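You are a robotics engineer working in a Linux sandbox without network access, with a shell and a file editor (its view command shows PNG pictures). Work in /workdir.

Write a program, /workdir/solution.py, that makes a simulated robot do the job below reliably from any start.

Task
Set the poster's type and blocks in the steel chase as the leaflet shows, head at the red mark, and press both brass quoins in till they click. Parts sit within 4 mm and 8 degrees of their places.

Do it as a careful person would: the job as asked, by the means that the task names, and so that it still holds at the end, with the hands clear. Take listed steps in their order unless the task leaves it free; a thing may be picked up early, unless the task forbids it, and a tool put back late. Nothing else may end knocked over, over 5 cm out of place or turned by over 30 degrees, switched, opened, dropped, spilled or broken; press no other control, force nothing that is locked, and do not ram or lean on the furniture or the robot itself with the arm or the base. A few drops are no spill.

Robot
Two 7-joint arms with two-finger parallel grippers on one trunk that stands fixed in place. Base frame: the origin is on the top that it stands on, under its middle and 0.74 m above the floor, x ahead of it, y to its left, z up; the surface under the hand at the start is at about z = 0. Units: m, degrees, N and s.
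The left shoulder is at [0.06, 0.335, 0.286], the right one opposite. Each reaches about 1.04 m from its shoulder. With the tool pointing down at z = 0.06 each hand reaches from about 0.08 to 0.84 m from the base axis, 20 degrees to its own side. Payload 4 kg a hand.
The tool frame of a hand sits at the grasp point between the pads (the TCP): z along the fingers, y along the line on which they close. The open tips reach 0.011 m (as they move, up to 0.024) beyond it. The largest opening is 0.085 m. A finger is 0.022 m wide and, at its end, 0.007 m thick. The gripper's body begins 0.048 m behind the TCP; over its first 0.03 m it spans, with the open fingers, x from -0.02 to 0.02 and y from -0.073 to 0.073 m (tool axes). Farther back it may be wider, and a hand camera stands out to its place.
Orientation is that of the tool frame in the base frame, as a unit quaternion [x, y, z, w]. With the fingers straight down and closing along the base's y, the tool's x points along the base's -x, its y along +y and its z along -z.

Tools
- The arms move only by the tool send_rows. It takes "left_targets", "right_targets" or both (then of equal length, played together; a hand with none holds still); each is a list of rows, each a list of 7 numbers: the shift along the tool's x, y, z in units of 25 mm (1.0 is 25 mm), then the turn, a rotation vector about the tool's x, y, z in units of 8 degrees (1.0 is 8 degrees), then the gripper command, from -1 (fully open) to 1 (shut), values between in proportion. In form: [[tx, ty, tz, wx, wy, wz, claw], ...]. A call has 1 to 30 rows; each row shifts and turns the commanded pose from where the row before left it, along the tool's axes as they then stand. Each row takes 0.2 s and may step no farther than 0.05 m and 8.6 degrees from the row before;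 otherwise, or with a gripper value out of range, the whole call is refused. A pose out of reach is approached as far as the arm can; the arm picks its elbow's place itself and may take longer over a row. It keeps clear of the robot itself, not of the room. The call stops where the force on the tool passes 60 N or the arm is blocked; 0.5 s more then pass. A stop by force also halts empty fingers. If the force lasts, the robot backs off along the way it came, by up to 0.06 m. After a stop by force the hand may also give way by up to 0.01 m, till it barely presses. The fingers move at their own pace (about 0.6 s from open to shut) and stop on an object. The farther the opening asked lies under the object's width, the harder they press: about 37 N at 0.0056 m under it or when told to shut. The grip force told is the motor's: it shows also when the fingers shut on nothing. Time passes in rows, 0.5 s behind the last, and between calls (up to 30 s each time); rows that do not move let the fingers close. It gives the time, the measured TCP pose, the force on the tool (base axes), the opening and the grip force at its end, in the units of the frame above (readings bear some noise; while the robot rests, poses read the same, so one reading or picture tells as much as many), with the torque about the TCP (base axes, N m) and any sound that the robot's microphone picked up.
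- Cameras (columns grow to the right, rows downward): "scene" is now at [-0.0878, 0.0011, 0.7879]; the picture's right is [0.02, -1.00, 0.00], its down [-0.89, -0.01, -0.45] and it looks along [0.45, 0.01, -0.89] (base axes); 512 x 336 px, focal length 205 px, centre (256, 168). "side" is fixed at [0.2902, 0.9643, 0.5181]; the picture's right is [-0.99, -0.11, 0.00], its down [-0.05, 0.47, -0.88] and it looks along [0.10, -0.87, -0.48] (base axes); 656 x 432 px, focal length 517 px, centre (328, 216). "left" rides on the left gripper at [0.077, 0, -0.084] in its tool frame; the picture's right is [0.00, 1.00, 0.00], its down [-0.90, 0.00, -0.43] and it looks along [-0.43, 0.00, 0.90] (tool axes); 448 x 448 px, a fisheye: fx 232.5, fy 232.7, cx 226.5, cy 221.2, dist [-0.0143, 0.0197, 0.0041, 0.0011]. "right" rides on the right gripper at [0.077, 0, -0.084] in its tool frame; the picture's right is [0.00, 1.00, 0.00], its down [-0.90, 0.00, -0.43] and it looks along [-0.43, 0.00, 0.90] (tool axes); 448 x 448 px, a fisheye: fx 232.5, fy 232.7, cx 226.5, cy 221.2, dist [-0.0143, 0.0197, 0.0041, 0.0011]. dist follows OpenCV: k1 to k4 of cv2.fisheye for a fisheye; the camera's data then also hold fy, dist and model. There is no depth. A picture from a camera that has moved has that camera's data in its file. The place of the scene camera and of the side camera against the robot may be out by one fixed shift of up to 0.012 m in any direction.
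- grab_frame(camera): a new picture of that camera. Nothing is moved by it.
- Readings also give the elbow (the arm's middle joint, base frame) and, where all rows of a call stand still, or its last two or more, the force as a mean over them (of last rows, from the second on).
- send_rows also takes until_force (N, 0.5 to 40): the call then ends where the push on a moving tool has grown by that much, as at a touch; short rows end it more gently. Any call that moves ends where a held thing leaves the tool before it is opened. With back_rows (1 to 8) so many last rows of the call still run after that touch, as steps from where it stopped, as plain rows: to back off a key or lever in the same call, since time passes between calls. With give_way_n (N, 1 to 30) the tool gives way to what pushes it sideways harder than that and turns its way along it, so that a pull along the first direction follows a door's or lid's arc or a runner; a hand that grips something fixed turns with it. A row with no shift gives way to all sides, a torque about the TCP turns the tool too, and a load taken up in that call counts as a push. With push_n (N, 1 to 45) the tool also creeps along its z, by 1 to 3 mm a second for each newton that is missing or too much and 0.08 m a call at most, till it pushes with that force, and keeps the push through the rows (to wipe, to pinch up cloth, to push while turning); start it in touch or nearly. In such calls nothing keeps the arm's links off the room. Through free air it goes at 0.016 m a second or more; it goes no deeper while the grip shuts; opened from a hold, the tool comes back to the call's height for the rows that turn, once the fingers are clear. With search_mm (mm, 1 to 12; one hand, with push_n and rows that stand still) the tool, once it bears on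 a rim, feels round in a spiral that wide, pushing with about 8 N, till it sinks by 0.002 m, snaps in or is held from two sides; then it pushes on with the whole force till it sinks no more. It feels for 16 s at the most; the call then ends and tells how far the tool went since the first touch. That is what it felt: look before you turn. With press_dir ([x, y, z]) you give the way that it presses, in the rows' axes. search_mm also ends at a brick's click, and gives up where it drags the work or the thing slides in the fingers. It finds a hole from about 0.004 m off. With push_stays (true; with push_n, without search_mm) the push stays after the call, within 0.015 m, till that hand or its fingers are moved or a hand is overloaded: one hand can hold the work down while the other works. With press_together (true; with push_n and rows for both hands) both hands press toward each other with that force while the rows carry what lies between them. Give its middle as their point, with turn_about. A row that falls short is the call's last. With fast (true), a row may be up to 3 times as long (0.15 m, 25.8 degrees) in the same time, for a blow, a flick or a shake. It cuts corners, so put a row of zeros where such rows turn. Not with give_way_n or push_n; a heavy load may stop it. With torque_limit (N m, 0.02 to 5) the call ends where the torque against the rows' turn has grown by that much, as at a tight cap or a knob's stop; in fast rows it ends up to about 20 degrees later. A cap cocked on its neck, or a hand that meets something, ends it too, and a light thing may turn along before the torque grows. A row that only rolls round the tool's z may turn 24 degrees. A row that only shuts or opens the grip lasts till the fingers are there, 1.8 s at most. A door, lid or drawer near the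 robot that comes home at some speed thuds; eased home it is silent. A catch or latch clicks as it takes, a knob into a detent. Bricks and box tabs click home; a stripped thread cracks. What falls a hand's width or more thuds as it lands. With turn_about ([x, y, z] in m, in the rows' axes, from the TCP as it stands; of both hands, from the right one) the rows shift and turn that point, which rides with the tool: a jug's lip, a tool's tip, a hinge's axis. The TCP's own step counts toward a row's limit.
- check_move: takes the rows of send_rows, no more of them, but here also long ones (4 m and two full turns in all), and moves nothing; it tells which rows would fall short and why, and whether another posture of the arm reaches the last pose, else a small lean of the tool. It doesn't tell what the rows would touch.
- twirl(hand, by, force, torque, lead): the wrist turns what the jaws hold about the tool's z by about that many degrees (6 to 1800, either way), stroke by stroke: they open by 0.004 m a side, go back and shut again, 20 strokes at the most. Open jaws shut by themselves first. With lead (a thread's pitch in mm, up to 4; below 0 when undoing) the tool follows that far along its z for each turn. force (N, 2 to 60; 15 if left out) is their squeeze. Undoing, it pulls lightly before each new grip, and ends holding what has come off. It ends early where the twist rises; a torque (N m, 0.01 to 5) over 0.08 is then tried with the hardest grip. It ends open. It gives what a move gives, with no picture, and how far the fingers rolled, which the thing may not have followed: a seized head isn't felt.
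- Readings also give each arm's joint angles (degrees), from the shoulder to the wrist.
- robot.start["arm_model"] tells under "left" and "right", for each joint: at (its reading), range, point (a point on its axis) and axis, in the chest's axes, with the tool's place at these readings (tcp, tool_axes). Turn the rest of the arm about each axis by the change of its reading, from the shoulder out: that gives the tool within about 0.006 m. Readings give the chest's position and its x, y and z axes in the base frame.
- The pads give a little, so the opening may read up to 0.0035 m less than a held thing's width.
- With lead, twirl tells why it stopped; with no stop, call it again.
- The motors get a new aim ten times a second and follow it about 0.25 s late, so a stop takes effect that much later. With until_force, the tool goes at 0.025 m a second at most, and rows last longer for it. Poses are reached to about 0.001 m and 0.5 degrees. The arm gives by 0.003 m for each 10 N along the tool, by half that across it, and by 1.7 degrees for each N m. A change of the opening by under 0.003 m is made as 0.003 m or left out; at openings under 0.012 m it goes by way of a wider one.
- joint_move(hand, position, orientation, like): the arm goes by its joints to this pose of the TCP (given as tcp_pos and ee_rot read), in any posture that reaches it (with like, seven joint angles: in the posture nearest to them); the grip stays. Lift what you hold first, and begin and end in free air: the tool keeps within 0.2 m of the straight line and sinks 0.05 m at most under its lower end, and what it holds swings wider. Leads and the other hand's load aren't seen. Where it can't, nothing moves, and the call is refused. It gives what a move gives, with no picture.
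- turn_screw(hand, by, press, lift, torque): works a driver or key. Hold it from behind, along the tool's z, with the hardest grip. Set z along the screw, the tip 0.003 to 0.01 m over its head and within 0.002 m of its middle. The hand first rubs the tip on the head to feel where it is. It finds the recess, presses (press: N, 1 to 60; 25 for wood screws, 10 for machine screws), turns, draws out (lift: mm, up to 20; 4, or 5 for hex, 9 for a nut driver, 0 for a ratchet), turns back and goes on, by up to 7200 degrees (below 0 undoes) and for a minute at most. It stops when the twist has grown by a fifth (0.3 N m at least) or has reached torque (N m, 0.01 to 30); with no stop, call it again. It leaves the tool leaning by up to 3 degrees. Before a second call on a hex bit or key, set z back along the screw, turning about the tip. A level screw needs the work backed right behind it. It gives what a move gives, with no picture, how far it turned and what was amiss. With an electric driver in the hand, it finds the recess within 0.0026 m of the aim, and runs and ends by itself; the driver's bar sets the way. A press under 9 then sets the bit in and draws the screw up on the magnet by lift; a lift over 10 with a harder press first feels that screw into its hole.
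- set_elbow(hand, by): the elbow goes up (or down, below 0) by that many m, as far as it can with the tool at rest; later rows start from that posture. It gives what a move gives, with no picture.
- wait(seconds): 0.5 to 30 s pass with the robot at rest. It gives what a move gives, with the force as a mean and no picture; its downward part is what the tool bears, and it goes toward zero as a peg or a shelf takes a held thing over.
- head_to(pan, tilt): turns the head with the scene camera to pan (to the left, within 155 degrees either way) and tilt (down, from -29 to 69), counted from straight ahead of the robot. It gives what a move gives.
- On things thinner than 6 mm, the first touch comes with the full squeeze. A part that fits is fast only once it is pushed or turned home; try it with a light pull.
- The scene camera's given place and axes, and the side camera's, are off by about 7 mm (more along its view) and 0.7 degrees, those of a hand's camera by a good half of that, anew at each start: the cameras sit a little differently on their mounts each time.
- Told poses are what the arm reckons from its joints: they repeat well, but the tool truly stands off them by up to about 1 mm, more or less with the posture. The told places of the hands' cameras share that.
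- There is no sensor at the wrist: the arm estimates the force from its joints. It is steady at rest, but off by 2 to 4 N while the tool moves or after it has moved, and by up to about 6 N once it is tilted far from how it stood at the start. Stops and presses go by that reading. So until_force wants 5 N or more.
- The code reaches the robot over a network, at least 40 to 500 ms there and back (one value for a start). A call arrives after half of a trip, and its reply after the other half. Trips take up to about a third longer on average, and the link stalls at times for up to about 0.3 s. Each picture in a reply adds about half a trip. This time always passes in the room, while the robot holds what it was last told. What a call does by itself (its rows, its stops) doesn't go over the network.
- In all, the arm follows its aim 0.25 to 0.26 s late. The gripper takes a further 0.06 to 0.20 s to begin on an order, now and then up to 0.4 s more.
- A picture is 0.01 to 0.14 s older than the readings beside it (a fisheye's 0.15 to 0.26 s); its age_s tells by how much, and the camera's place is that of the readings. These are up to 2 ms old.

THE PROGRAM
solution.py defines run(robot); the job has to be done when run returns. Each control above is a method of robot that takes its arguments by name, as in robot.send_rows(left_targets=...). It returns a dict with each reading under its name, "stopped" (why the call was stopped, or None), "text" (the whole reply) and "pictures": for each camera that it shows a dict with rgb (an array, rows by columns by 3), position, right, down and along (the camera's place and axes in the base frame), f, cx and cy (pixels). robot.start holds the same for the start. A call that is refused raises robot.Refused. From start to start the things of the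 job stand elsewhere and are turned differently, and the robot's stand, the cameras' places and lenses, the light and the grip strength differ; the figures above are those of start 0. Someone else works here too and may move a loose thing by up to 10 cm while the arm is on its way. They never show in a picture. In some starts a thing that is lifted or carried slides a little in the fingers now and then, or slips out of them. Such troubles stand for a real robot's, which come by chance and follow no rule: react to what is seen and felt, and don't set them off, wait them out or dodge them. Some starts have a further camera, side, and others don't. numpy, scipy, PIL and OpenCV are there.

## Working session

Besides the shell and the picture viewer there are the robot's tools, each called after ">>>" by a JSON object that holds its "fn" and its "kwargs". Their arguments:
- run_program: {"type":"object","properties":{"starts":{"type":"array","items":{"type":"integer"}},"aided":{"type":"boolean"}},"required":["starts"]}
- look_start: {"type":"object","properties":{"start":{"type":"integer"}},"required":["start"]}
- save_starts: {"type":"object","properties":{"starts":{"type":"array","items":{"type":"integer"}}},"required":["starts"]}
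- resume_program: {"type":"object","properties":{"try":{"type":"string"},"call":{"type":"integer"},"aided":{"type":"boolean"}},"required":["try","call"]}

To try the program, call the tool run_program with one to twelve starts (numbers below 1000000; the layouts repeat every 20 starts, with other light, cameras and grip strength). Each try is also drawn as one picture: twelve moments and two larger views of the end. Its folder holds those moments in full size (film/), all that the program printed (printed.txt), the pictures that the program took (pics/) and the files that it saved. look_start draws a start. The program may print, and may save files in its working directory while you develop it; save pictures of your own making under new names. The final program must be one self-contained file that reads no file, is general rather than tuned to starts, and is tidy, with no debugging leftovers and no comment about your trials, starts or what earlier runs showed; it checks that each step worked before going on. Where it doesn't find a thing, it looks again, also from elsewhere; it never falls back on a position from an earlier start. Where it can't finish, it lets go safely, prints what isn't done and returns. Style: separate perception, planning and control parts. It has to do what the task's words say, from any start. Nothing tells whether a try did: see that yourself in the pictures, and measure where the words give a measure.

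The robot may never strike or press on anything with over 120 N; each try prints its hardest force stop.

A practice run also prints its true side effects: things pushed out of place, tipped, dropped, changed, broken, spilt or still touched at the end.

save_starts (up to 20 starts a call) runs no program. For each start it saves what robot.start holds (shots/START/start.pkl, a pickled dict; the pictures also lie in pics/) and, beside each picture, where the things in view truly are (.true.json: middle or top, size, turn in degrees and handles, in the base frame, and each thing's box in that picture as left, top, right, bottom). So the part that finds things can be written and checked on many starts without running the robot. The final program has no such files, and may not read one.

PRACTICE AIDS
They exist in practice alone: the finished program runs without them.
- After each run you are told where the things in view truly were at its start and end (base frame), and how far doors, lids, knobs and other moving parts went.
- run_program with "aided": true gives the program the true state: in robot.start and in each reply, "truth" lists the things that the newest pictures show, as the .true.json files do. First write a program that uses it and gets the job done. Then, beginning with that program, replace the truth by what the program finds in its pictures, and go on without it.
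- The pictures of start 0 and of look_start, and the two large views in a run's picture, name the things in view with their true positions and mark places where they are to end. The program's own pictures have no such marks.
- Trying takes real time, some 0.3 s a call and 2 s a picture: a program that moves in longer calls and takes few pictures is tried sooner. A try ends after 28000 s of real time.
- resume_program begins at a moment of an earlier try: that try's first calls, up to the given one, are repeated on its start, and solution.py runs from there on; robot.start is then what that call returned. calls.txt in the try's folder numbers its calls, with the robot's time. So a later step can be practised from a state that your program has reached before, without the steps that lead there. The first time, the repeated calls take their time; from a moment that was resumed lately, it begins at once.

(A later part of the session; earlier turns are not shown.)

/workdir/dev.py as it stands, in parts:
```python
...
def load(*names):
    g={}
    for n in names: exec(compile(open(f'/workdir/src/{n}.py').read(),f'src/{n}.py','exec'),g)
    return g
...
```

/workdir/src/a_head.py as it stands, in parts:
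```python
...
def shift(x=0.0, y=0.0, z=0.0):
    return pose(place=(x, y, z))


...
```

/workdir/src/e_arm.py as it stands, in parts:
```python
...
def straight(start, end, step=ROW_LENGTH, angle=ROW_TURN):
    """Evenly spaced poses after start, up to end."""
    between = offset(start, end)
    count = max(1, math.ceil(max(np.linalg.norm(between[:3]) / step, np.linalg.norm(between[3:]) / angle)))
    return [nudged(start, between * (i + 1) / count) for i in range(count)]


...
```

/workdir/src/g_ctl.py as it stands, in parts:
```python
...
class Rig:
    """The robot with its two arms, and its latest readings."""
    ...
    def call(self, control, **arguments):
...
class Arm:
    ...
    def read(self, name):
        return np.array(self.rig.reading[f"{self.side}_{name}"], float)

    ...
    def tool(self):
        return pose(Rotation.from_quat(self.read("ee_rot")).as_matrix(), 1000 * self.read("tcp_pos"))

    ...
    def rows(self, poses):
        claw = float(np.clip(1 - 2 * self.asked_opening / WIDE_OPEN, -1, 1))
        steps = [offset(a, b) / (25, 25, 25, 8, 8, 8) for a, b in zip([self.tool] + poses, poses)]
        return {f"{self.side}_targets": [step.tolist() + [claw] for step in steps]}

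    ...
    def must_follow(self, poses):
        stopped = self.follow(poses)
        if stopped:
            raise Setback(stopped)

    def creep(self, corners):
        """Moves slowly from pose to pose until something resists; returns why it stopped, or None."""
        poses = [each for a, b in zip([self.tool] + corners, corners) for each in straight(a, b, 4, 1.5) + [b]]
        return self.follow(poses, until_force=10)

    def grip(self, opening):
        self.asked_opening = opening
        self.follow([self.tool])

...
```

```bash
cd /workdir; cat src/h_job.py src/z_dev.py mk.sh ed.py show.py dev.py t5.py t2.py
```

```text
class Compositor:
    """Does the job part by part, looking at the outcome of each step."""

    def __init__(self, robot):
        self.rig = Rig(robot)
        self.planner = Planner(self.rig.arms)
        self.arm, self.bench = self.rig.arms[0], None

    # ---- Getting about ----

    def travel(self, end, load=None):
        self.arm.raise_elbow()
        for way in self.planner.ways(self.arm, end, load):
            if self.arm.can_follow(way):
                return self.arm.must_follow(way + [end])
        raise Setback("there is no clear way")

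    def park(self):
        side = np.sign(self.arm.reach.shoulder[1])
        self.travel(tool_pose(self.arm.reach.shoulder + (270, 190 * side, 40), -60 * side))
        self.arm.parked = True

    def use(self, arm):
        if arm is not self.arm and not self.arm.parked:
            self.park()
        self.arm, arm.parked = arm, False

    # ---- Looking ----

    def views_from(self, stations):
        """A picture from over each (point, height, wrist roll) that the arm can get to."""
        views, self.arm.asked_opening = [], WIDE_OPEN
        for point, height, roll in stations:
            for tool in itertools.islice(self.planner.viewpoints(self.arm, point, height, roll), 0, 12, 4):
                try:
                    self.travel(tool)
                except Setback:
                    continue
                views.append(self.arm.view())
                break
        return views

    def sweep_side(self, chase):
        side = np.sign(self.arm.reach.shoulder[1])
        stations = (-130, 150, 50), (80, 170, 30), (80, 310, 0), (-130, 290, 0), (-110, 430, -30), (80, 450, -60)
        return self.views_from([(chase[:3, 3] + (x, side * y, 0), 285, side * roll) for x, y, roll in stations])

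    def find_chase(self):
        for pan in (None, 30, -30, 0):
            if pan is not None:
                self.rig.call("head_to", pan=pan, tilt=58)
            chase, match = spot_chase(self.rig.head_view())
            if match > 0.7:
                return chase
            for arm in self.rig.arms:
                self.use(arm)
            self.park()
        raise Setback("the chase is not to be seen")

    def get_bearings(self):
        """Learns both hand cameras at the chase and finds all the parts."""
        chase, views = self.find_chase(), []
        for arm in self.rig.arms[::-1]:
            self.use(arm)
            side = np.sign(arm.reach.shoulder[1])
            close = self.views_from([(chase[:3, 3], height, side * roll) for height, roll in ((250, -110), (165, -40), (210, 50))])
            if len(close) < 2:
                raise Setback("the chase is out of reach")
            seen, match = spot_chase(close[0])
            chase = calibrate(arm.camera, close, seen if match > 0.7 else chase)
            arm.camera.wood = wood_colour(close, chase)
            views += close + self.sweep_side(chase)
        self.bench = self.planner.bench = Bench(chase, views)
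        self.bench.add(find_parts(self.bench.missing(), views, self.bench.things()))

    def search_near(self, point):
        """Looks from three sides and finds the loose parts round the point afresh."""
        bench, roll = self.bench, np.clip(self.arm.roll, -90, 90)
        views = self.views_from([(point + way, 215, roll) for way in ((45, 0, 0), (-35, 55, 0), (-35, -55, 0))])
        if len(views) < 2:
            return
        if np.linalg.norm(point - bench.chase[:3, 3]) < 200:
            bench.follow_chase(views[0])
        bench.forget(*(part for part in bench.loose if np.linalg.norm((part.frame[:3, 3] - point)[:2]) < 125))
        for ground in (4, 16, 28):
            if bench.missing():
                bench.add(find_parts(bench.missing(), views, bench.things(), point, ground))

    def search_everywhere(self):
        views = []
        for arm in sorted(self.rig.arms, key=lambda arm: arm.parked):
            self.use(arm)
            views += self.views_from([(self.bench.chase[:3, 3], 260, 0)]) + self.sweep_side(self.bench.chase)
        self.bench.forget(*self.bench.loose)
        for ground in (4, 20):
            self.bench.add(find_parts(self.bench.missing(), views, self.bench.things(), None, ground))

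    def look_at(self, part):
        """Checks the part from where the hand is; if it is gone, searches round its place."""
        view = self.arm.view()
        if np.linalg.norm((part.frame - self.bench.chase)[:2, 3]) < 120:
            self.bench.follow_chase(view, self.bench.things())
        seen = self.bench.recheck(part, [view])
        if not seen:
            self.search_near(part.frame[:3, 3])
        return seen

    # ---- Handling one part ----

    def pick(self, move):
        arm, grasp = self.arm, move.frame @ move.hold
        arm.must_follow(straight(arm.tool, grasp @ shift(z=-22)))
        if arm.creep([grasp]):
            raise Setback("the fingers met something", grasp[:3, 3])
        arm.grip(0)
        self.bench.forget(move.part)
        if not -4.5 < arm.opening - move.width < 2:
            raise Setback("the grip is not as wide as the part", grasp[:3, 3])

    def carry(self, move, goal):
        """Brings the part over the goal and returns how it then sits in the fingers."""
        shape, arm = move.part.shape, self.arm
        load = shape.bulk.at(inverse(move.hold))
        self.travel(settled(shape, goal, CARRY_HEIGHT) @ move.hold, load)
        view = arm.view()
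        seen = find_in_hand(shape, move.hold, view)
        if np.linalg.norm((goal - self.bench.chase)[:2, 3]) < 120:
            self.bench.follow_chase(view, Boxes.joined([self.bench.things(), load.at(arm.tool)]))
        return seen

    def let_go(self, move, hold, wider):
        """Opens the fingers, notes where the part should now lie and draws the hand back."""
        arm, shape = self.arm, move.part.shape
        frame = arm.tool @ inverse(hold)
        arm.grip(move.width + wider)
        ground = BOARD_TOP if move.goal is not None else self.bench.chase[2, 3]
        self.bench.add([Sighting(0, shape, settled(shape, levelled(shape, frame), ground))])
        arm.must_follow(straight(arm.tool, arm.tool @ shift(z=-25), 13))

    def put_down(self, move):
        hold = self.carry(move, move.goal)
        self.arm.must_follow(straight(self.arm.tool, shift(z=10) @ move.goal @ hold))
        self.arm.creep([move.goal @ hold])
        self.let_go(move, hold, 10)

    def set_in(self, move, slot):
        arm, planned = self.arm, self.planner.release_point(slot, move.hold, move.width) or (0, 0)
        hold = self.carry(move, self.bench.chase @ shift(*slot.place) @ entry(slot, *planned)[0])
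        release = self.planner.release_point(slot, hold, move.width)
        if not release:
            raise Setback("the fingers have no room in the chase", self.bench.chase[:3, 3])
        way = [self.bench.chase @ shift(*slot.place) @ step @ hold for step in entry(slot, *release)]
        arm.must_follow(straight(arm.tool, way[0]))
        if arm.creep(way[1:]) and apart(arm.tool, way[-1])[0] > 4:
            raise Setback("the part caught on the way in", self.bench.chase[:3, 3])
        self.let_go(move, hold, LET_GO)

    def push_home(self, part, slot):
        arm = self.arm
        arm.grip(0)
        for start, end in pushes(part, slot, self.bench.chase):
            spin = turn(180 * Z * (start[:3, 0] @ arm.tool[:3, 0] < 0))
            self.travel(shift(z=14) @ start @ spin)
            arm.creep([start @ spin, end @ spin])
            away = shift(*3 * unit((start - end)[:3, 3])) @ arm.tool
            arm.must_follow([away] + straight(away, shift(z=25) @ away))
        self.bench.forget(part)
        self.bench.add([Sighting(0, part.shape, self.bench.chase @ shift(*slot.place))])

    def inspect(self, part):
        self.arm.asked_opening = WIDE_OPEN
        self.travel(tool_pose(part.frame[:3, 3] + 62 * Z, yaw_and_lean(self.arm.tool)[0]))
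        self.look_at(part)

    def advance(self, slot):
        """Takes the one step that brings this slot nearer to being filled."""
        bench = self.bench
        parts = [part for part in bench.loose if part.shape is slot.shape]
        if not parts:
            return self.search_everywhere()
        for part in parts:
            error = misfit(part, slot, bench.chase)
            flat = abs(error[2]) < 3 and np.abs(error[3:5]).max() < 7
            if flat and is_home(error, slot):
                if not part.quality:
                    return self.inspect(part)
                bench.forget(part)
                bench.seated[slot] = part
                return None
            if flat and not slot.shape.is_quoin and -2 < error[0] < 8 and -30 < error[1] < 3 and abs(error[5]) < 10:
                return self.push_home(part, slot)
        move = self.planner.next_move(parts, slot)
        if not move:
            raise Setback("no grip fits", parts[0].frame[:3, 3])
        self.use(move.arm)
        self.arm.asked_opening = move.opening
        self.travel(move.frame @ move.hold @ shift(z=-HOVER))
        part = self.look_at(move.part)
        if part:
            frame = min(equal_poses(part), key=lambda each: apart(each, move.frame)[1])
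            move = move._replace(part=part, frame=levelled(part.shape, frame))
            self.pick(move)
            if move.goal is None:
                self.set_in(move, slot)
            else:
                self.put_down(move)
        return None

    def recover(self, setback):
        arm = self.arm
        arm.grip(min(arm.opening + 8, WIDE_OPEN))
        arm.follow(straight(arm.tool, shift(z=40) @ arm.tool))
        self.search_near(arm.tool[:3, 3] if setback.where is None else setback.where)

    def fill(self, slot):
        for _ in range(14):
            try:
                self.advance(slot)
            except Setback as setback:
                self.recover(setback)
            if slot in self.bench.seated:
                return
        raise Setback(f"the {slot.shape.name} would not go in")

    def work(self):
        self.get_bearings()
        for slot in SLOTS:
            self.fill(slot)
        self.park()


def run(robot):
    compositor = Compositor(robot)
    try:
        compositor.work()
    except Setback as setback:
        print("Not done:", setback)


# DEV
import sys, time, pickle, traceback
_LOG = open('log.txt', 'w', buffering=1); _VIEWS = []; _C = []
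def _p(*a): print(f"{_C[0].rig.reading['clock']:.0f}" if _C else '', *a, file=_LOG)
def _r(a, n=1): return np.round(np.asarray(a, float), n).tolist()
def _wrap(owner, name, show):
    f = owner[name] if isinstance(owner, dict) else getattr(owner, name)
    def g(*a, **k):
        r = f(*a, **k); show(r, *a, **k); return r
    owner.__setitem__(name, g) if isinstance(owner, dict) else setattr(owner, name, g)
def _pre(owner, name, show):
    f = getattr(owner, name)
    def g(*a, **k):
        show(*a, **k); return f(*a, **k)
    setattr(owner, name, g)
_N = [0]
def _call(r, rig, control, **k):
    _N[0] += 1
    snd = {x: r[x] for x in r if 'sound' in x or 'heard' in x}
    if r.get('stopped') or any(snd.values()): _p('  #', _N[0], control, r.get('stopped'), snd)
    if control == 'set_elbow': _p('  elbow', round(k['by'], 3))
    if control == 'check_move' and 'fall short' in r['text']: _p('  check', r['text'][:130].replace('\n', ' '))
_wrap(Rig, 'call', _call)
def _view(r, v, picture, camera, limbs, tool=None, opening=85):
    b = _C[0].bench if _C else None
    _VIEWS.append(dict(picture=dict(picture), limbs=limbs, tool=tool, opening=opening, camera=camera.__dict__, call=_N[0], chase=b and b.chase,
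                       parts=b and [(x.shape.name, x.frame) for x in [*b.loose, *b.seated.values()]], truth=_C[0].rig.reading.get('truth')))
_wrap(View, '__init__', _view)
_wrap(Compositor, '__init__', lambda r, c, robot: _C.append(c))
_wrap(globals(), 'find_parts', lambda r, w, *a: _p('find', len(r), 'of', len(w), [(x.shape.name, round(float(x.quality), 2), _r(x.frame[:3, 3], 0), _r(x.frame[2, 2])) for x in sorted(r, key=lambda x: x.quality)[:3]]))
_Q = [0]
_wrap(globals(), 'examine', lambda r, *a: _Q.append(round(float(r.quality), 2)))
_wrap(globals(), 'find_in_hand', lambda r, s, h, v: _p('  inhand v', len(_VIEWS) - 1, _Q[-1], r is not None and _r(offset(inverse(h), inverse(r)))))
_wrap(Bench, 'recheck', lambda r, b, p, v: _p('  recheck v', len(_VIEWS) - 1, p.shape.name, (round(float(r.quality), 2), _r(offset(p.frame, r.frame))) if r else ('LOST', _Q[-2:])))
_wrap(Bench, 'follow_chase', lambda r, b, *a: _p('  chase', _r(b.chase[:3, 3]), _r(heading(b.chase[:3, 0]), 2)))
_pre(Compositor, 'pick', lambda c, m: _p('PICK #', _N[0], m.part.shape.name, m.arm.side, 'cost', _r(m.cost), 'at', _r(m.frame[:3, 3], 0), 'lean', _r(np.linalg.norm(yaw_and_lean(m.frame @ m.hold)[1]), 0), 'roll', _r(m.arm.roll, 0), 'goal', m.goal is not None and _r(m.goal[:3, 3], 0)))
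_wrap(Compositor, 'pick', lambda r, c, m: _p('  width', _r(c.arm.opening - m.width), 'err', _r(offset(m.frame @ m.hold, c.arm.tool))))
_wrap(Arm, 'creep', lambda r, a, cs, *x, **k: _p('  creep', _r(offset(cs[-1], a.tool)[:3]), 'F', _r(a.read('force'), 0)))
_pre(Compositor, 'recover', lambda c, s: _p('SETBACK #', _N[0], s))
_pre(Compositor, 'push_home', lambda c, p, s: _p('  push from', _r(misfit(p, s, c.bench.chase))))
_wrap(Compositor, 'fill', lambda r, c, s: _p('SEATED #', _N[0], s.shape.name, _r(misfit(c.bench.seated[s], s, c.bench.chase)), 'cpu', round(time.process_time())))
_run = run
def run(robot):
    try: _run(robot)
    except Exception: traceback.print_exc(file=_LOG); traceback.print_exc()
    finally: pickle.dump(_VIEWS, open('views.pkl', 'wb'))
cd /workdir; cat src/[a-h]_*.py $@ > solution.py; python3 -c "import ast;ast.parse(open('/workdir/solution.py').read())"; wc -l solution.py
def rep(f,*pairs):
    p='/workdir/src/'+f+'.py';s=open(p).read()
    for a,b in zip(pairs[::2],pairs[1::2]):
        assert s.count(a)==1,(f,s.count(a),a)
        s=s.replace(a,b)
    open(p,'w').write(s)
def between(f,a,b,new):
    p='/workdir/src/'+f+'.py';s=open(p).read()
    assert s.count(a)==1,(f,s.count(a),a)
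    i=s.index(a);j=s.index(b,i+len(a)) if b else len(s)
    open(p,'w').write(s[:i]+new+s[j:])
from dev import *
g=load('a_head','b_things','c_view','d_find');globals().update(g)
NAMES={x.name:x for x in sum(LEAFLET,[])}
def views(run):
    D=pickle.load(open(glob.glob(f'/workdir/runs/{run}*/views.pkl')[0],'rb'))
    def get(i):
        d=D[i];c=Camera();c.__dict__.update(d['camera']);return View(d['picture'],c,d['limbs'],d['tool'],d['opening'])
    return D,get
if __name__=='__main__':
    D,get=views(sys.argv[1]);ims=[]
    full='-f' in sys.argv
    for i in [int(a) for a in sys.argv[2:] if a!='-f']:
        im=np.ascontiguousarray(D[i]['picture']['rgb'][:340] if full else cv2.resize(D[i]['picture']['rgb'][150:320,112:336],None,fx=2,fy=2,interpolation=cv2.INTER_CUBIC))
        cv2.putText(im,str(i),(5,20),0,.7,(255,0,0),2);ims.append(im)
    n=min(len(ims),3)
    while len(ims)%n: ims.append(ims[0]*0)
    cv2.imwrite('v/a.png',np.vstack([np.hstack(ims[i:i+n]) for i in range(0,len(ims),n)])[...,::-1])
import pickle,glob,time,sys
def load(*names):
    g={}
    for n in names: exec(compile(open(f'/workdir/src/{n}.py').read(),f'src/{n}.py','exec'),g)
    return g
def scene(g,s):
    c=pickle.load(open('/workdir/cal.pkl','rb'))[s]
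    d=pickle.load(open('/workdir/'+c['file'],'rb'))
    cams={n:g['Camera']() for n in c['cams']}
    for n,(e,w) in c['cams'].items(): cams[n].error,cams[n].wood=e,w
    return [g['View'](p,cams[n],l,t,o) for p,n,l,t,o,_ in d],c['chase'],c['truth']
STARTS=[20,21,23,24,25,26,27,30,35,36,38,39]
def truth_parts(g,truth):
    import numpy as np
    out=[]
    for t in truth:
        n=t['name']
        sh=g[n[-1].upper()] if 'letter' in n else {'long':g['LONG_STICK'],'short':g['SHORT_STICK'],'fern':g['FERN'],'fish':g['FISH'],'star':g['STAR'],'brass':g['QUOIN']}.get(n.split()[0])
        if sh is None: continue
        out.append((sh,g['shift'](*1000*np.array(t['centre']))@g['turn'](t['yaw']*g['Z'])@g['shift'](0,0,-sh.relief/2),t['tilt']))
    return out
from dev import *
g=load('a_head','b_things','c_view','d_find','e_arm','f_plan','g_ctl');globals().update(g)
import os
class Rb: start=pickle.load(open('shots/0/start.pkl','rb'))
rig=Rig(Rb)
for s in [int(a) for a in sys.argv[1:]]:
    V,ch,tr=scene(g,s);B=Bench(ch,V[1:]);fn=f'v/found{s}.pkl';names={x.name:x for x in sum(LEAFLET,[])}
    if not os.path.exists(fn): pickle.dump([(x.shape.name,x.frame) for x in find_parts(B.missing(),V[1:],B.things())],open(fn,'wb'))
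    B.add([Sighting(1,names[n],f) for n,f in pickle.load(open(fn,'rb'))]);PL=Planner(rig.arms);PL.bench=B;o=[];t=time.time()
    rig.arms[0].parked=False;rig.arms[1].parked=True
    for slot in SLOTS:
        for k in range(4):
            m=PL.next_move([p for p in B.loose if p.shape is slot.shape],slot)
            if not m: o.append('NONE '+slot.shape.name);break
            for a in rig.arms: a.parked=a is not m.arm
            B.forget(m.part);lean=np.linalg.norm(yaw_and_lean(m.frame@m.hold)[1])
            o.append(f"{slot.shape.name.replace('letter ','')[:4]}:{m.arm.side[0]}{m.cost:.0f}"+(f"/{lean:.0f}" if lean>1 else '')+('>' if m.goal is not None else ''))
            if m.goal is None:
                r=PL.release_point(slot,m.hold,m.width)
                if not r: o[-1]+=str(r and np.round(r,1))
                break
            B.add([Sighting(1,slot.shape,shift(z=-.6)@m.goal)])
        B.seated[slot]=Sighting(1,slot.shape,ch@shift(*slot.place))
    print(s,round(time.time()-t),*o,flush=True)
from dev import *
g=load('a_head','b_things','c_view','d_find');globals().update(g)
QP=pickle.load(open('quoins.pkl','rb'))
verbose='-v' in sys.argv
idf=g['identify'];log=[]
def spy(*a):
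    r=idf(*a);log.append((a[1][:2,3],sorted([(round(float(x.quality),2),x.shape.name.split()[-1 if 'letter' in x.shape.name else 0],round(float(x.frame[2,2]),1)) for x in r])[::-1][:3]));return r
g['identify']=spy
for s in [int(a) for a in sys.argv[1:] if a.isdigit()] or STARTS:
    V,ch,tr=scene(g,s);parts=truth_parts(g,tr);log.clear()
    t=time.time();F=find_parts(sum(LEAFLET,[]),V[1:],CHASE.solid.at(ch));t=time.time()-t
    errs=[];bad=[]
    for sh,f,tl in parts:
        c=[x for x in F if x.shape is sh]
        if not c: bad.append(('miss',sh.name));continue
        x=min(c,key=lambda x:np.linalg.norm((x.frame-f)[:3,3]))
        d=np.linalg.norm((x.frame-f)[:3,3]);m=180 if sh.reversible else 360
        a=abs((heading(x.frame[:3,0])-heading(f[:3,0])+m/2)%m-m/2);dt=abs(np.degrees(np.arccos(min(1,x.frame[2,2])))-tl)
        if tl>60: a=0;d-=1.5
        errs.append((d,a,dt))
        if d>3.5 or a>3 or dt>6: bad.append((sh.name,round(float(d),1),round(a),round(dt),tl,round(float(x.quality),2)))
    for p in QP[s]:
        if min([np.linalg.norm((x.frame[:3,3]-p)[:2]) for x in F if x.shape is QUOIN]+[99])>12: bad.append(('quoin',p))
    print(s,len(F),'t',round(t,1),'n',len(log),'minq',[(round(float(x.quality),2),x.shape.name) for x in sorted(F,key=lambda x:x.quality)[:2]],np.round(np.median(errs,0),1),bad,flush=True)
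    if verbose:
        for l in log: print('   ',*l)
```

```bash
cd /workdir; ls runs/008_start20; sed -n 640,662p runs/008_start20/calls.txt | cut -c1-220; grep -n -A22 "SEATED # 609" runs/008_start20/log.txt | cut -c1-200; cat runs/008_start20/printed.txt | head -40
```

```text
calls.txt
film
film.png
log.txt
pics
printed.txt
solution.py
views.pkl
640 875.7 s send_rows
641 875.8 s grab_frame
642 876.8 s send_rows
643 878.9 s send_rows
644 880.1 s send_rows
645 880.2 s check_move
646 883.5 s send_rows
647 883.6 s grab_frame
648 884.7 s send_rows
649 886.5 s send_rows
650 887.5 s send_rows
651 888.6 s send_rows
652 888.7 s check_move
653 890.8 s send_rows
654 890.9 s grab_frame
655 891.3 s check_move
656 893.3 s send_rows
657 893.4 s grab_frame
658 894.5 s send_rows
659 896.5 s send_rows
660 897.7 s send_rows
661 897.9 s check_move
662 899.3 s send_rows
292:822 SEATED # 609 long stick [0.8, 0.1, -0.1, -0.7, -0.7, -0.0] cpu 52
293-838   recheck v 99 quoin (0.98, [-0.2, -3.5, 1.6, 1.2, 0.1, -0.3])
294-838 PICK # 615 quoin right cost 62.4 at [315.0, -214.0, 11.0] lean 0.0 roll 3.0 goal [312.0, -94.0, 15.0]
295-841   creep [0.5, 0.1, -0.6] F [0.0, 0.0, 0.0]
296-843   width 0.4 err [0.8, 0.2, -0.9, -0.3, 0.0, 0.0]
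297-846   inhand v 100 0.96 [0.2, 0.7, 1.0, 0.2, -0.0, -0.0]
298-849   creep [-0.3, -0.2, -0.3] F [1.0, -2.0, -1.0]
299-858   recheck v 101 quoin (0.79, [-0.2, -1.0, -2.3, -1.8, 0.9, -0.3])
300-858 PICK # 628 quoin right cost 32.3 at [311.0, -93.0, 14.0] lean 45.0 roll 39.0 goal [457.0, -94.0, 14.0]
301-861   creep [-0.4, -0.6, 0.7] F [-1.0, -0.0, 1.0]
302-862   width 0.4 err [-0.3, -0.5, 0.5, -0.1, -0.2, 0.2]
303-867   inhand v 102 0.94 [0.5, 0.7, -2.0, 3.4, 0.1, 0.2]
304-869   creep [0.1, 0.1, 0.3] F [-0.0, 0.0, -2.0]
305-876   recheck v 103 quoin (0.89, [-0.7, 0.7, -1.1, 0.3, -0.4, -0.3])
306-876 PICK # 641 quoin right cost 5.3 at [456.0, -94.0, 12.0] lean 0.0 roll 9.0 goal False
307-879   creep [0.9, 0.0, 0.4] F [0.0, 1.0, -0.0]
308-880   width -0.6 err [1.6, -0.1, -1.3, 0.1, 0.3, 0.1]
309-884   inhand v 104 0.81 [1.1, 0.2, 0.1, 0.0, 0.2, -0.0]
310-884   chase [371.0, 82.6, 9.8] -89.93
311-886   creep [0.0, 0.4, -0.7] F [0.0, 0.0, -0.0]
312-891   chase [371.0, 82.7, 9.8] -89.87
313-891   recheck v 105 quoin (0.89, [-0.4, 1.4, -0.2, 2.4, -0.7, 0.1])
314-893   chase [371.1, 80.5, 9.8] -89.68
Not done: the quoin would not go in
```

```bash
cd /workdir; python3 - <<'E'
import pickle
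s=pickle.load(open('shots/0/start.pkl','rb'))
print(s.keys())
E
ls v start0/pics pics | head -80
```

```text
dict_keys(['stopped', 'text', 'clock', 'left_tcp_pos', 'left_ee_rot', 'left_force', 'left_ft_torque', 'left_grip_width', 'left_finger_force', 'left_joint angles', 'left_elbow', 'right_tcp_pos', 'right_ee_rot', 'right_force', 'right_ft_torque', 'right_grip_width', 'right_finger_force', 'right_joint angles', 'right_elbow', 'chest position', 'chest axes', 'head pan, tilt', 'pictures', 'arm_model'])
pics:

start0/pics:
000_left.json
000_left.png
000_right.json
000_right.png
000_scene.json
000_scene.png
000_side.json
000_side.png

v:
a.png
face_a.npy
face_e.npy
face_fern.npy
face_fish.npy
face_i.npy
face_l.npy
face_n.npy
face_p.npy
face_r.npy
face_s.npy
face_star.npy
face_t.npy
found20.pkl
found21.pkl
found23.pkl
found24.pkl
found25.pkl
found26.pkl
found27.pkl
found30.pkl
found35.pkl
found36.pkl
found38.pkl
found39.pkl
leafA.png
leafB.png
scene0.png
scene1.png
scene2.png
scene3.png
scene4.png
scene_all.png
```

```bash
cd /workdir; cat > src/t_press.py <<'E'


def run(robot):
    import pickle
    rig = Rig(robot); arm = rig.arms[1]
    out=[]
    def note(tag):
        r=rig.reading
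        print(tag, np.round(arm.tool[:3,3],1), np.round(arm.read('force'),1), r['stopped'], [k for k in r if k not in robot.start], [l for l in r['text'].split('\n') if not l.startswith(('left_','right_','chest','head','clock'))])
    top=arm.tool
    def pic():
        arm.asked_opening=85
        arm.must_follow(straight(arm.tool, shift(z=15)@top)+[shift(z=15)@top]*3)
        p=rig.call('grab_frame',camera='right')['pictures']['right']; out.append(dict(p))
        try: out.append(dict(rig.call('grab_frame',camera='side')['pictures']['side']))
        except Exception as e: print(e)
    pic()
    arm.grip(0)
    arm.must_follow(straight(arm.tool, top)); note('top')
    arm.creep([shift(z=-25)@top]); note('touch')
    for f in (10,15,20,25,30,35,40,45):
        rig.call('send_rows', **arm.rows([arm.tool]*5), push_n=f); note(f'push {f}')
    arm.must_follow(straight(arm.tool, top)); note('top')
    arm.creep([shift(z=-35)@top]); note('touch')
    arm.must_follow(straight(arm.tool, top)); note('top')
    pic()
    pickle.dump(out,open('p.pkl','wb'))
E
sh mk.sh src/t_press.py
```

```text
1681 solution.py
```

>>> {"fn": "resume_program", "kwargs": {"try": "008_start20", "call": 651, "aided": true}}

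```text
start 20: the program crashed; ended at 909 s after 15 calls; force stops 0; side effects: forme quoin1 is still touched; picture: runs/009_start20/film.png
truly, at the start (base frame, m): steel chase middle [0.37, 0.08, 0.014], turned -90.0 degrees; wood letter p middle [0.37, 0.305, 0.018], turned -84.0 degrees; wood letter r middle [0.132, 0.257, 0.012], turned -167.0 degrees; wood letter i middle [0.315, 0.372, 0.018], turned -41.0 degrees; wood letter n middle [0.465, 0.305, 0.018], turned -97.0 degrees; wood letter t middle [0.491, 0.504, 0.018], turned 44.0 degrees; long spacing stick middle [0.48, -0.13, 0.013], turned -89.0 degrees; fern picture block middle [0.216, -0.088, 0.017], turned -164.0 degrees; short spacing stick middle [0.318, -0.326, 0.013], turned -160.0 degrees; fish picture block middle [0.235, -0.192, 0.018], turned 113.0 degrees; long spacing stick middle [0.422, -0.13, 0.013], turned -92.0 degrees; star ornament middle [0.43, 0.365, 0.018], turned -36.0 degrees; wood letter s middle [0.241, 0.234, 0.018], turned -164.0 degrees; wood letter a middle [0.443, 0.224, 0.018], turned 111.0 degrees; wood letter l middle [0.37, 0.23, 0.018], turned -93.0 degrees; wood letter e middle [0.37, 0.38, 0.018], turned -99.0 degrees
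truly, at the end (base frame, m): steel chase middle [0.371, 0.081, 0.014], turned -90.0 degrees; wood letter p middle [0.449, 0.018, 0.022], turned -90.0 degrees; wood letter r middle [0.449, 0.052, 0.022], turned -90.0 degrees; wood letter i middle [0.449, 0.079, 0.022], turned -90.0 degrees; wood letter n middle [0.449, 0.108, 0.022], turned -90.0 degrees; wood letter t middle [0.449, 0.144, 0.022], turned -90.0 degrees; long spacing stick middle [0.3, 0.081, 0.017], turned -90.0 degrees; fern picture block middle [0.388, 0.037, 0.022], turned -90.0 degrees; short spacing stick middle [0.388, 0.081, 0.017], turned 90.0 degrees; fish picture block middle [0.388, 0.125, 0.022], turned -90.0 degrees; long spacing stick middle [0.354, 0.082, 0.017], turned -90.0 degrees; star ornament middle [0.327, 0.151, 0.022], turned -90.0 degrees; wood letter s middle [0.327, 0.038, 0.022], turned -90.0 degrees; wood letter a middle [0.327, 0.07, 0.022], turned -90.0 degrees; wood letter l middle [0.327, 0.101, 0.022], turned -90.0 degrees; wood letter e middle [0.327, 0.127, 0.022], turned -90.0 degrees
top [283.3 126.1  75.8] [-0.2  1.  -0.1] None [] ["right joints allow a turn about the tool's z of: [250.0, -200.0]"]
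touch [283.3 126.3  60.1] [ 0.1 -0.6  0.1] stopped in row 8 (right hand): the force on the tool changed by as much as was asked; the commanded pose now lies on the row's line, as far along as the tool got ['stopped in row 8 (right hand)'] ["right joints allow a turn about the tool's z of: [250.0, -200.0]", "stopped in row 8 (right hand): the force on the tool changed by as much as was asked; the commanded pose now lies on the row's line, as far along as the tool got"]
push 10 [283.6 126.8  60. ] [-0.7 -2.9  9.4] None ['left_mean force', 'right_mean force'] ["right joints allow a turn about the tool's z of: [250.0, -200.0]"]
push 15 [283.6 126.8  60. ] [-1.4 -4.6 15.1] None ['left_mean force', 'right_mean force'] ["right joints allow a turn about the tool's z of: [250.0, -200.0]"]
push 20 [283.6 126.9  59.9] [-2.  -5.9 19. ] None ['left_mean force', 'right_mean force'] ["right joints allow a turn about the tool's z of: [250.0, -200.0]"]
push 25 [283.7 127.   59.9] [-2.7 -7.7 24.6] None ['left_mean force', 'right_mean force'] ["right joints allow a turn about the tool's z of: [250.0, -200.0]"]
push 30 [283.7 127.1  59.8] [-3.7 -8.  29.7] None ['left_mean force', 'right_mean force'] ["right joints allow a turn about the tool's z of: [250.0, -200.0]"]
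push 35 [283.8 127.3  59.8] [-4.4 -9.9 35.4] None ['left_mean force', 'right_mean force'] ["right joints allow a turn about the tool's z of: [250.0, -200.0]"]
push 40 [283.8 127.5  59.6] [ -3.6 -10.6  38.8] None ['left_mean force', 'right_mean force'] ["right joints allow a turn about the tool's z of: [250.0, -200.0]"]
push 45 [283.9 127.6  59.6] [ -4.3 -12.4  44.4] None ['left_mean force', 'right_mean force'] ["right joints allow a turn about the tool's z of: [250.0, -200.0]"]
Traceback (most recent call last):
  File "solution.py", line 1677, in run
    arm.must_follow(straight(arm.tool, top)); note('top')
    ~~~~~~~~~~~~~~~^^^^^^^^^^^^^^^^^^^^^^^^^
  File "solution.py", line 1397, in must_follow
    raise Setback(stopped)
<run_path>.Setback: the arm fell short
```

View /workdir/v/leafB.png

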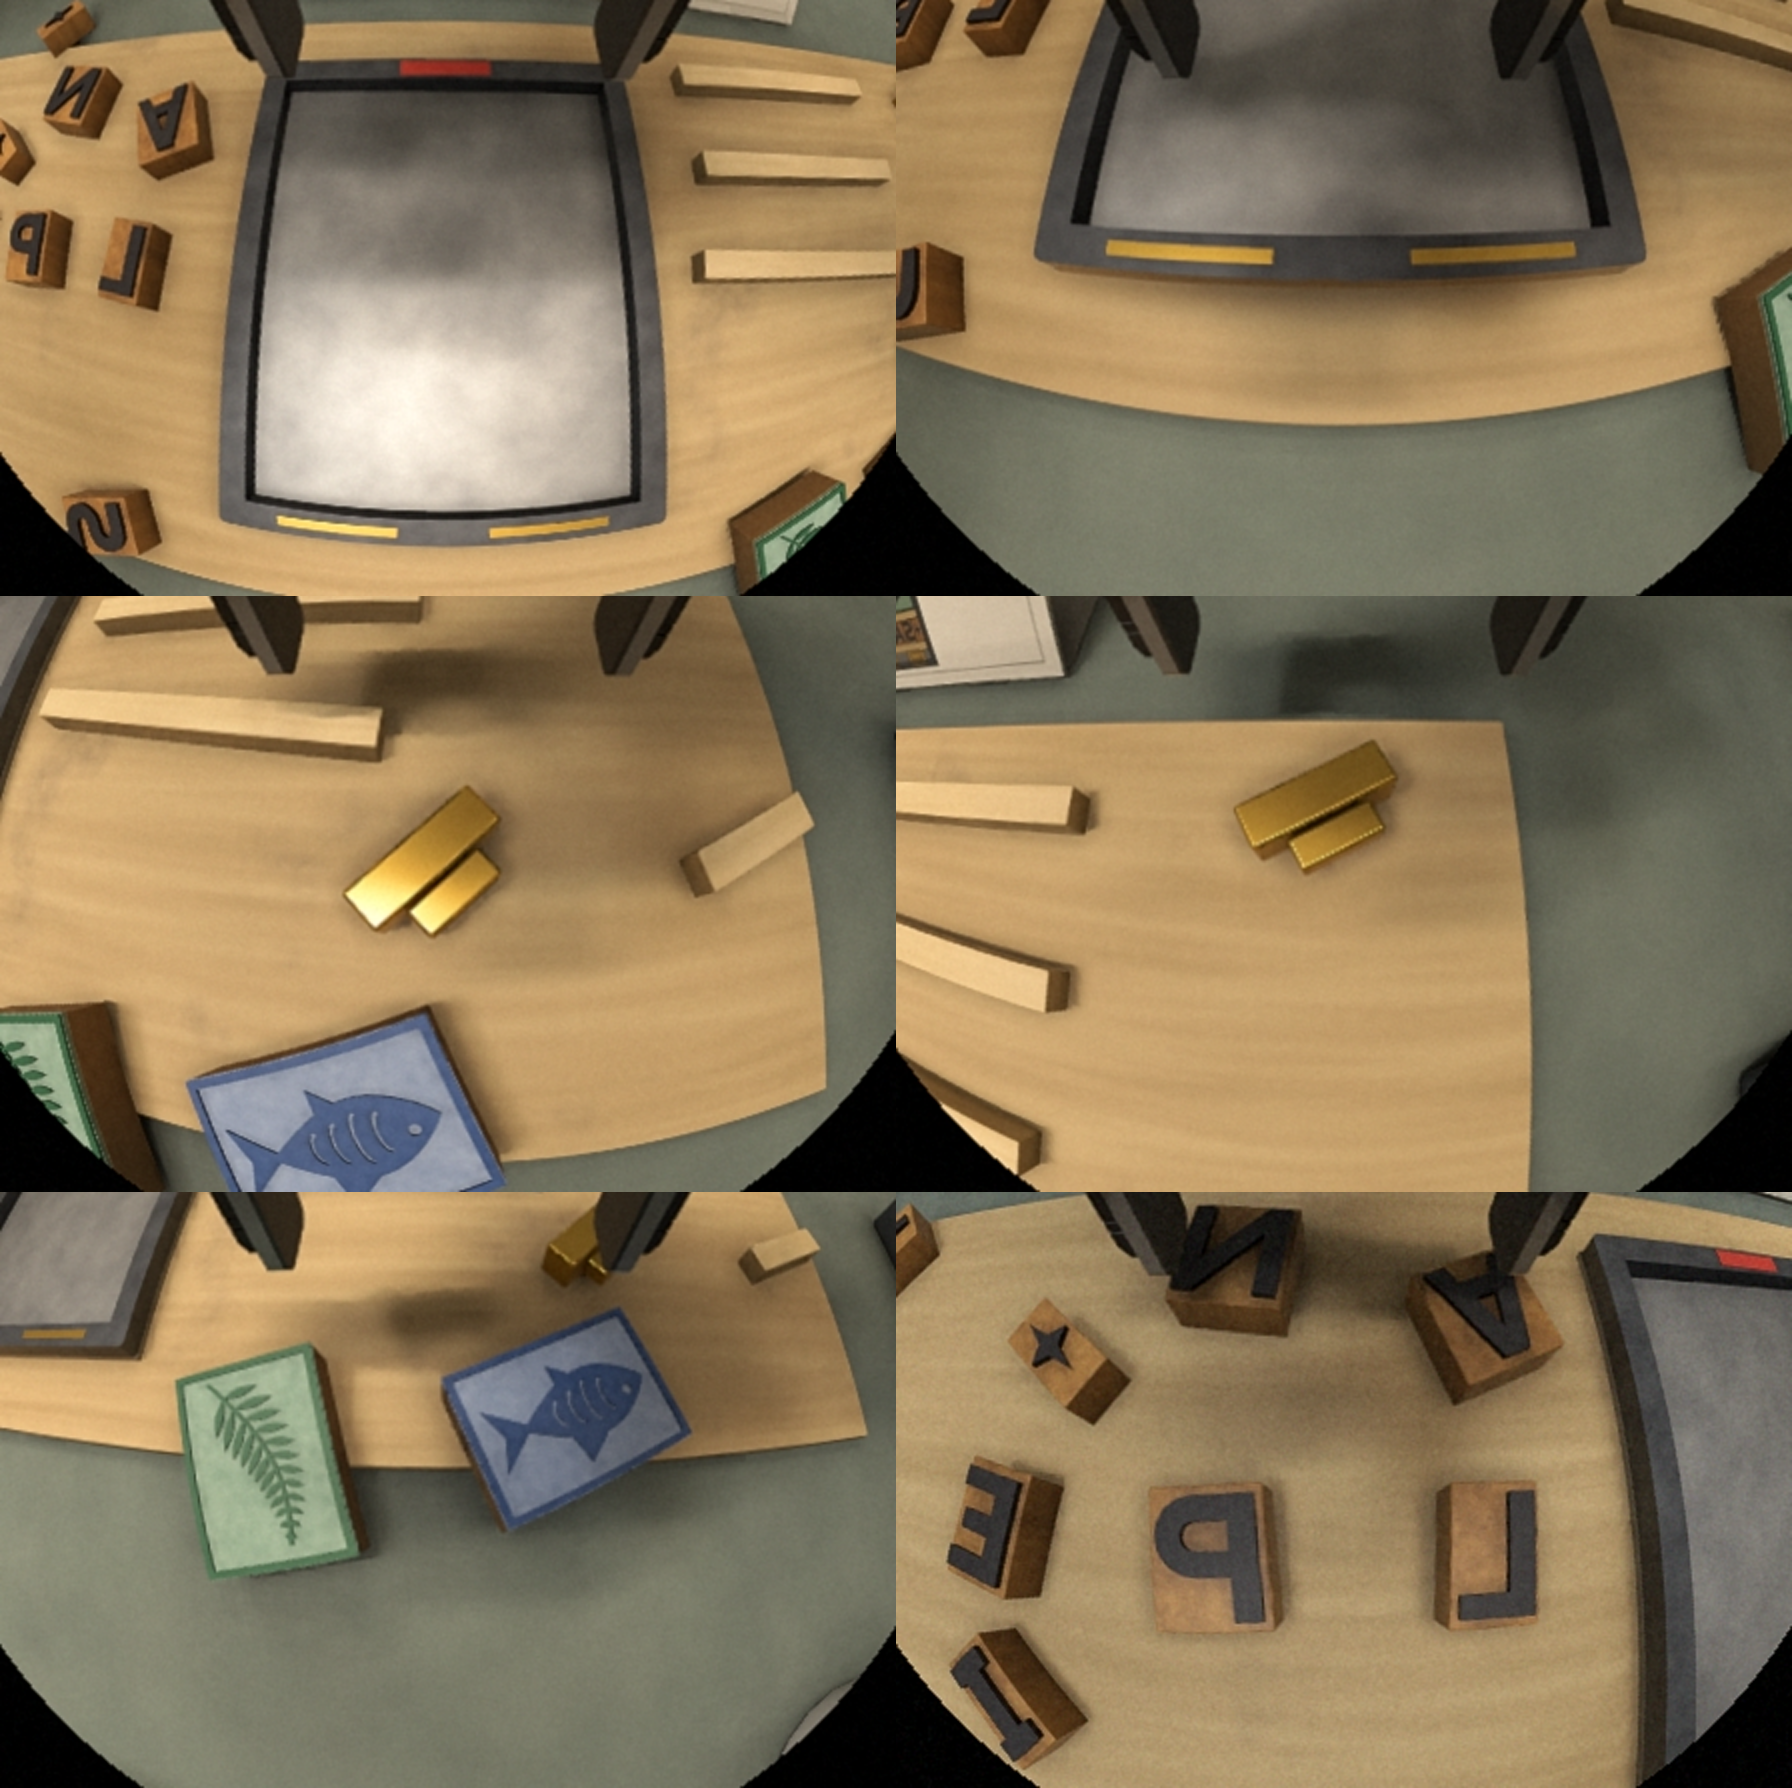

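View /workdir/runs/009_start20/film.png

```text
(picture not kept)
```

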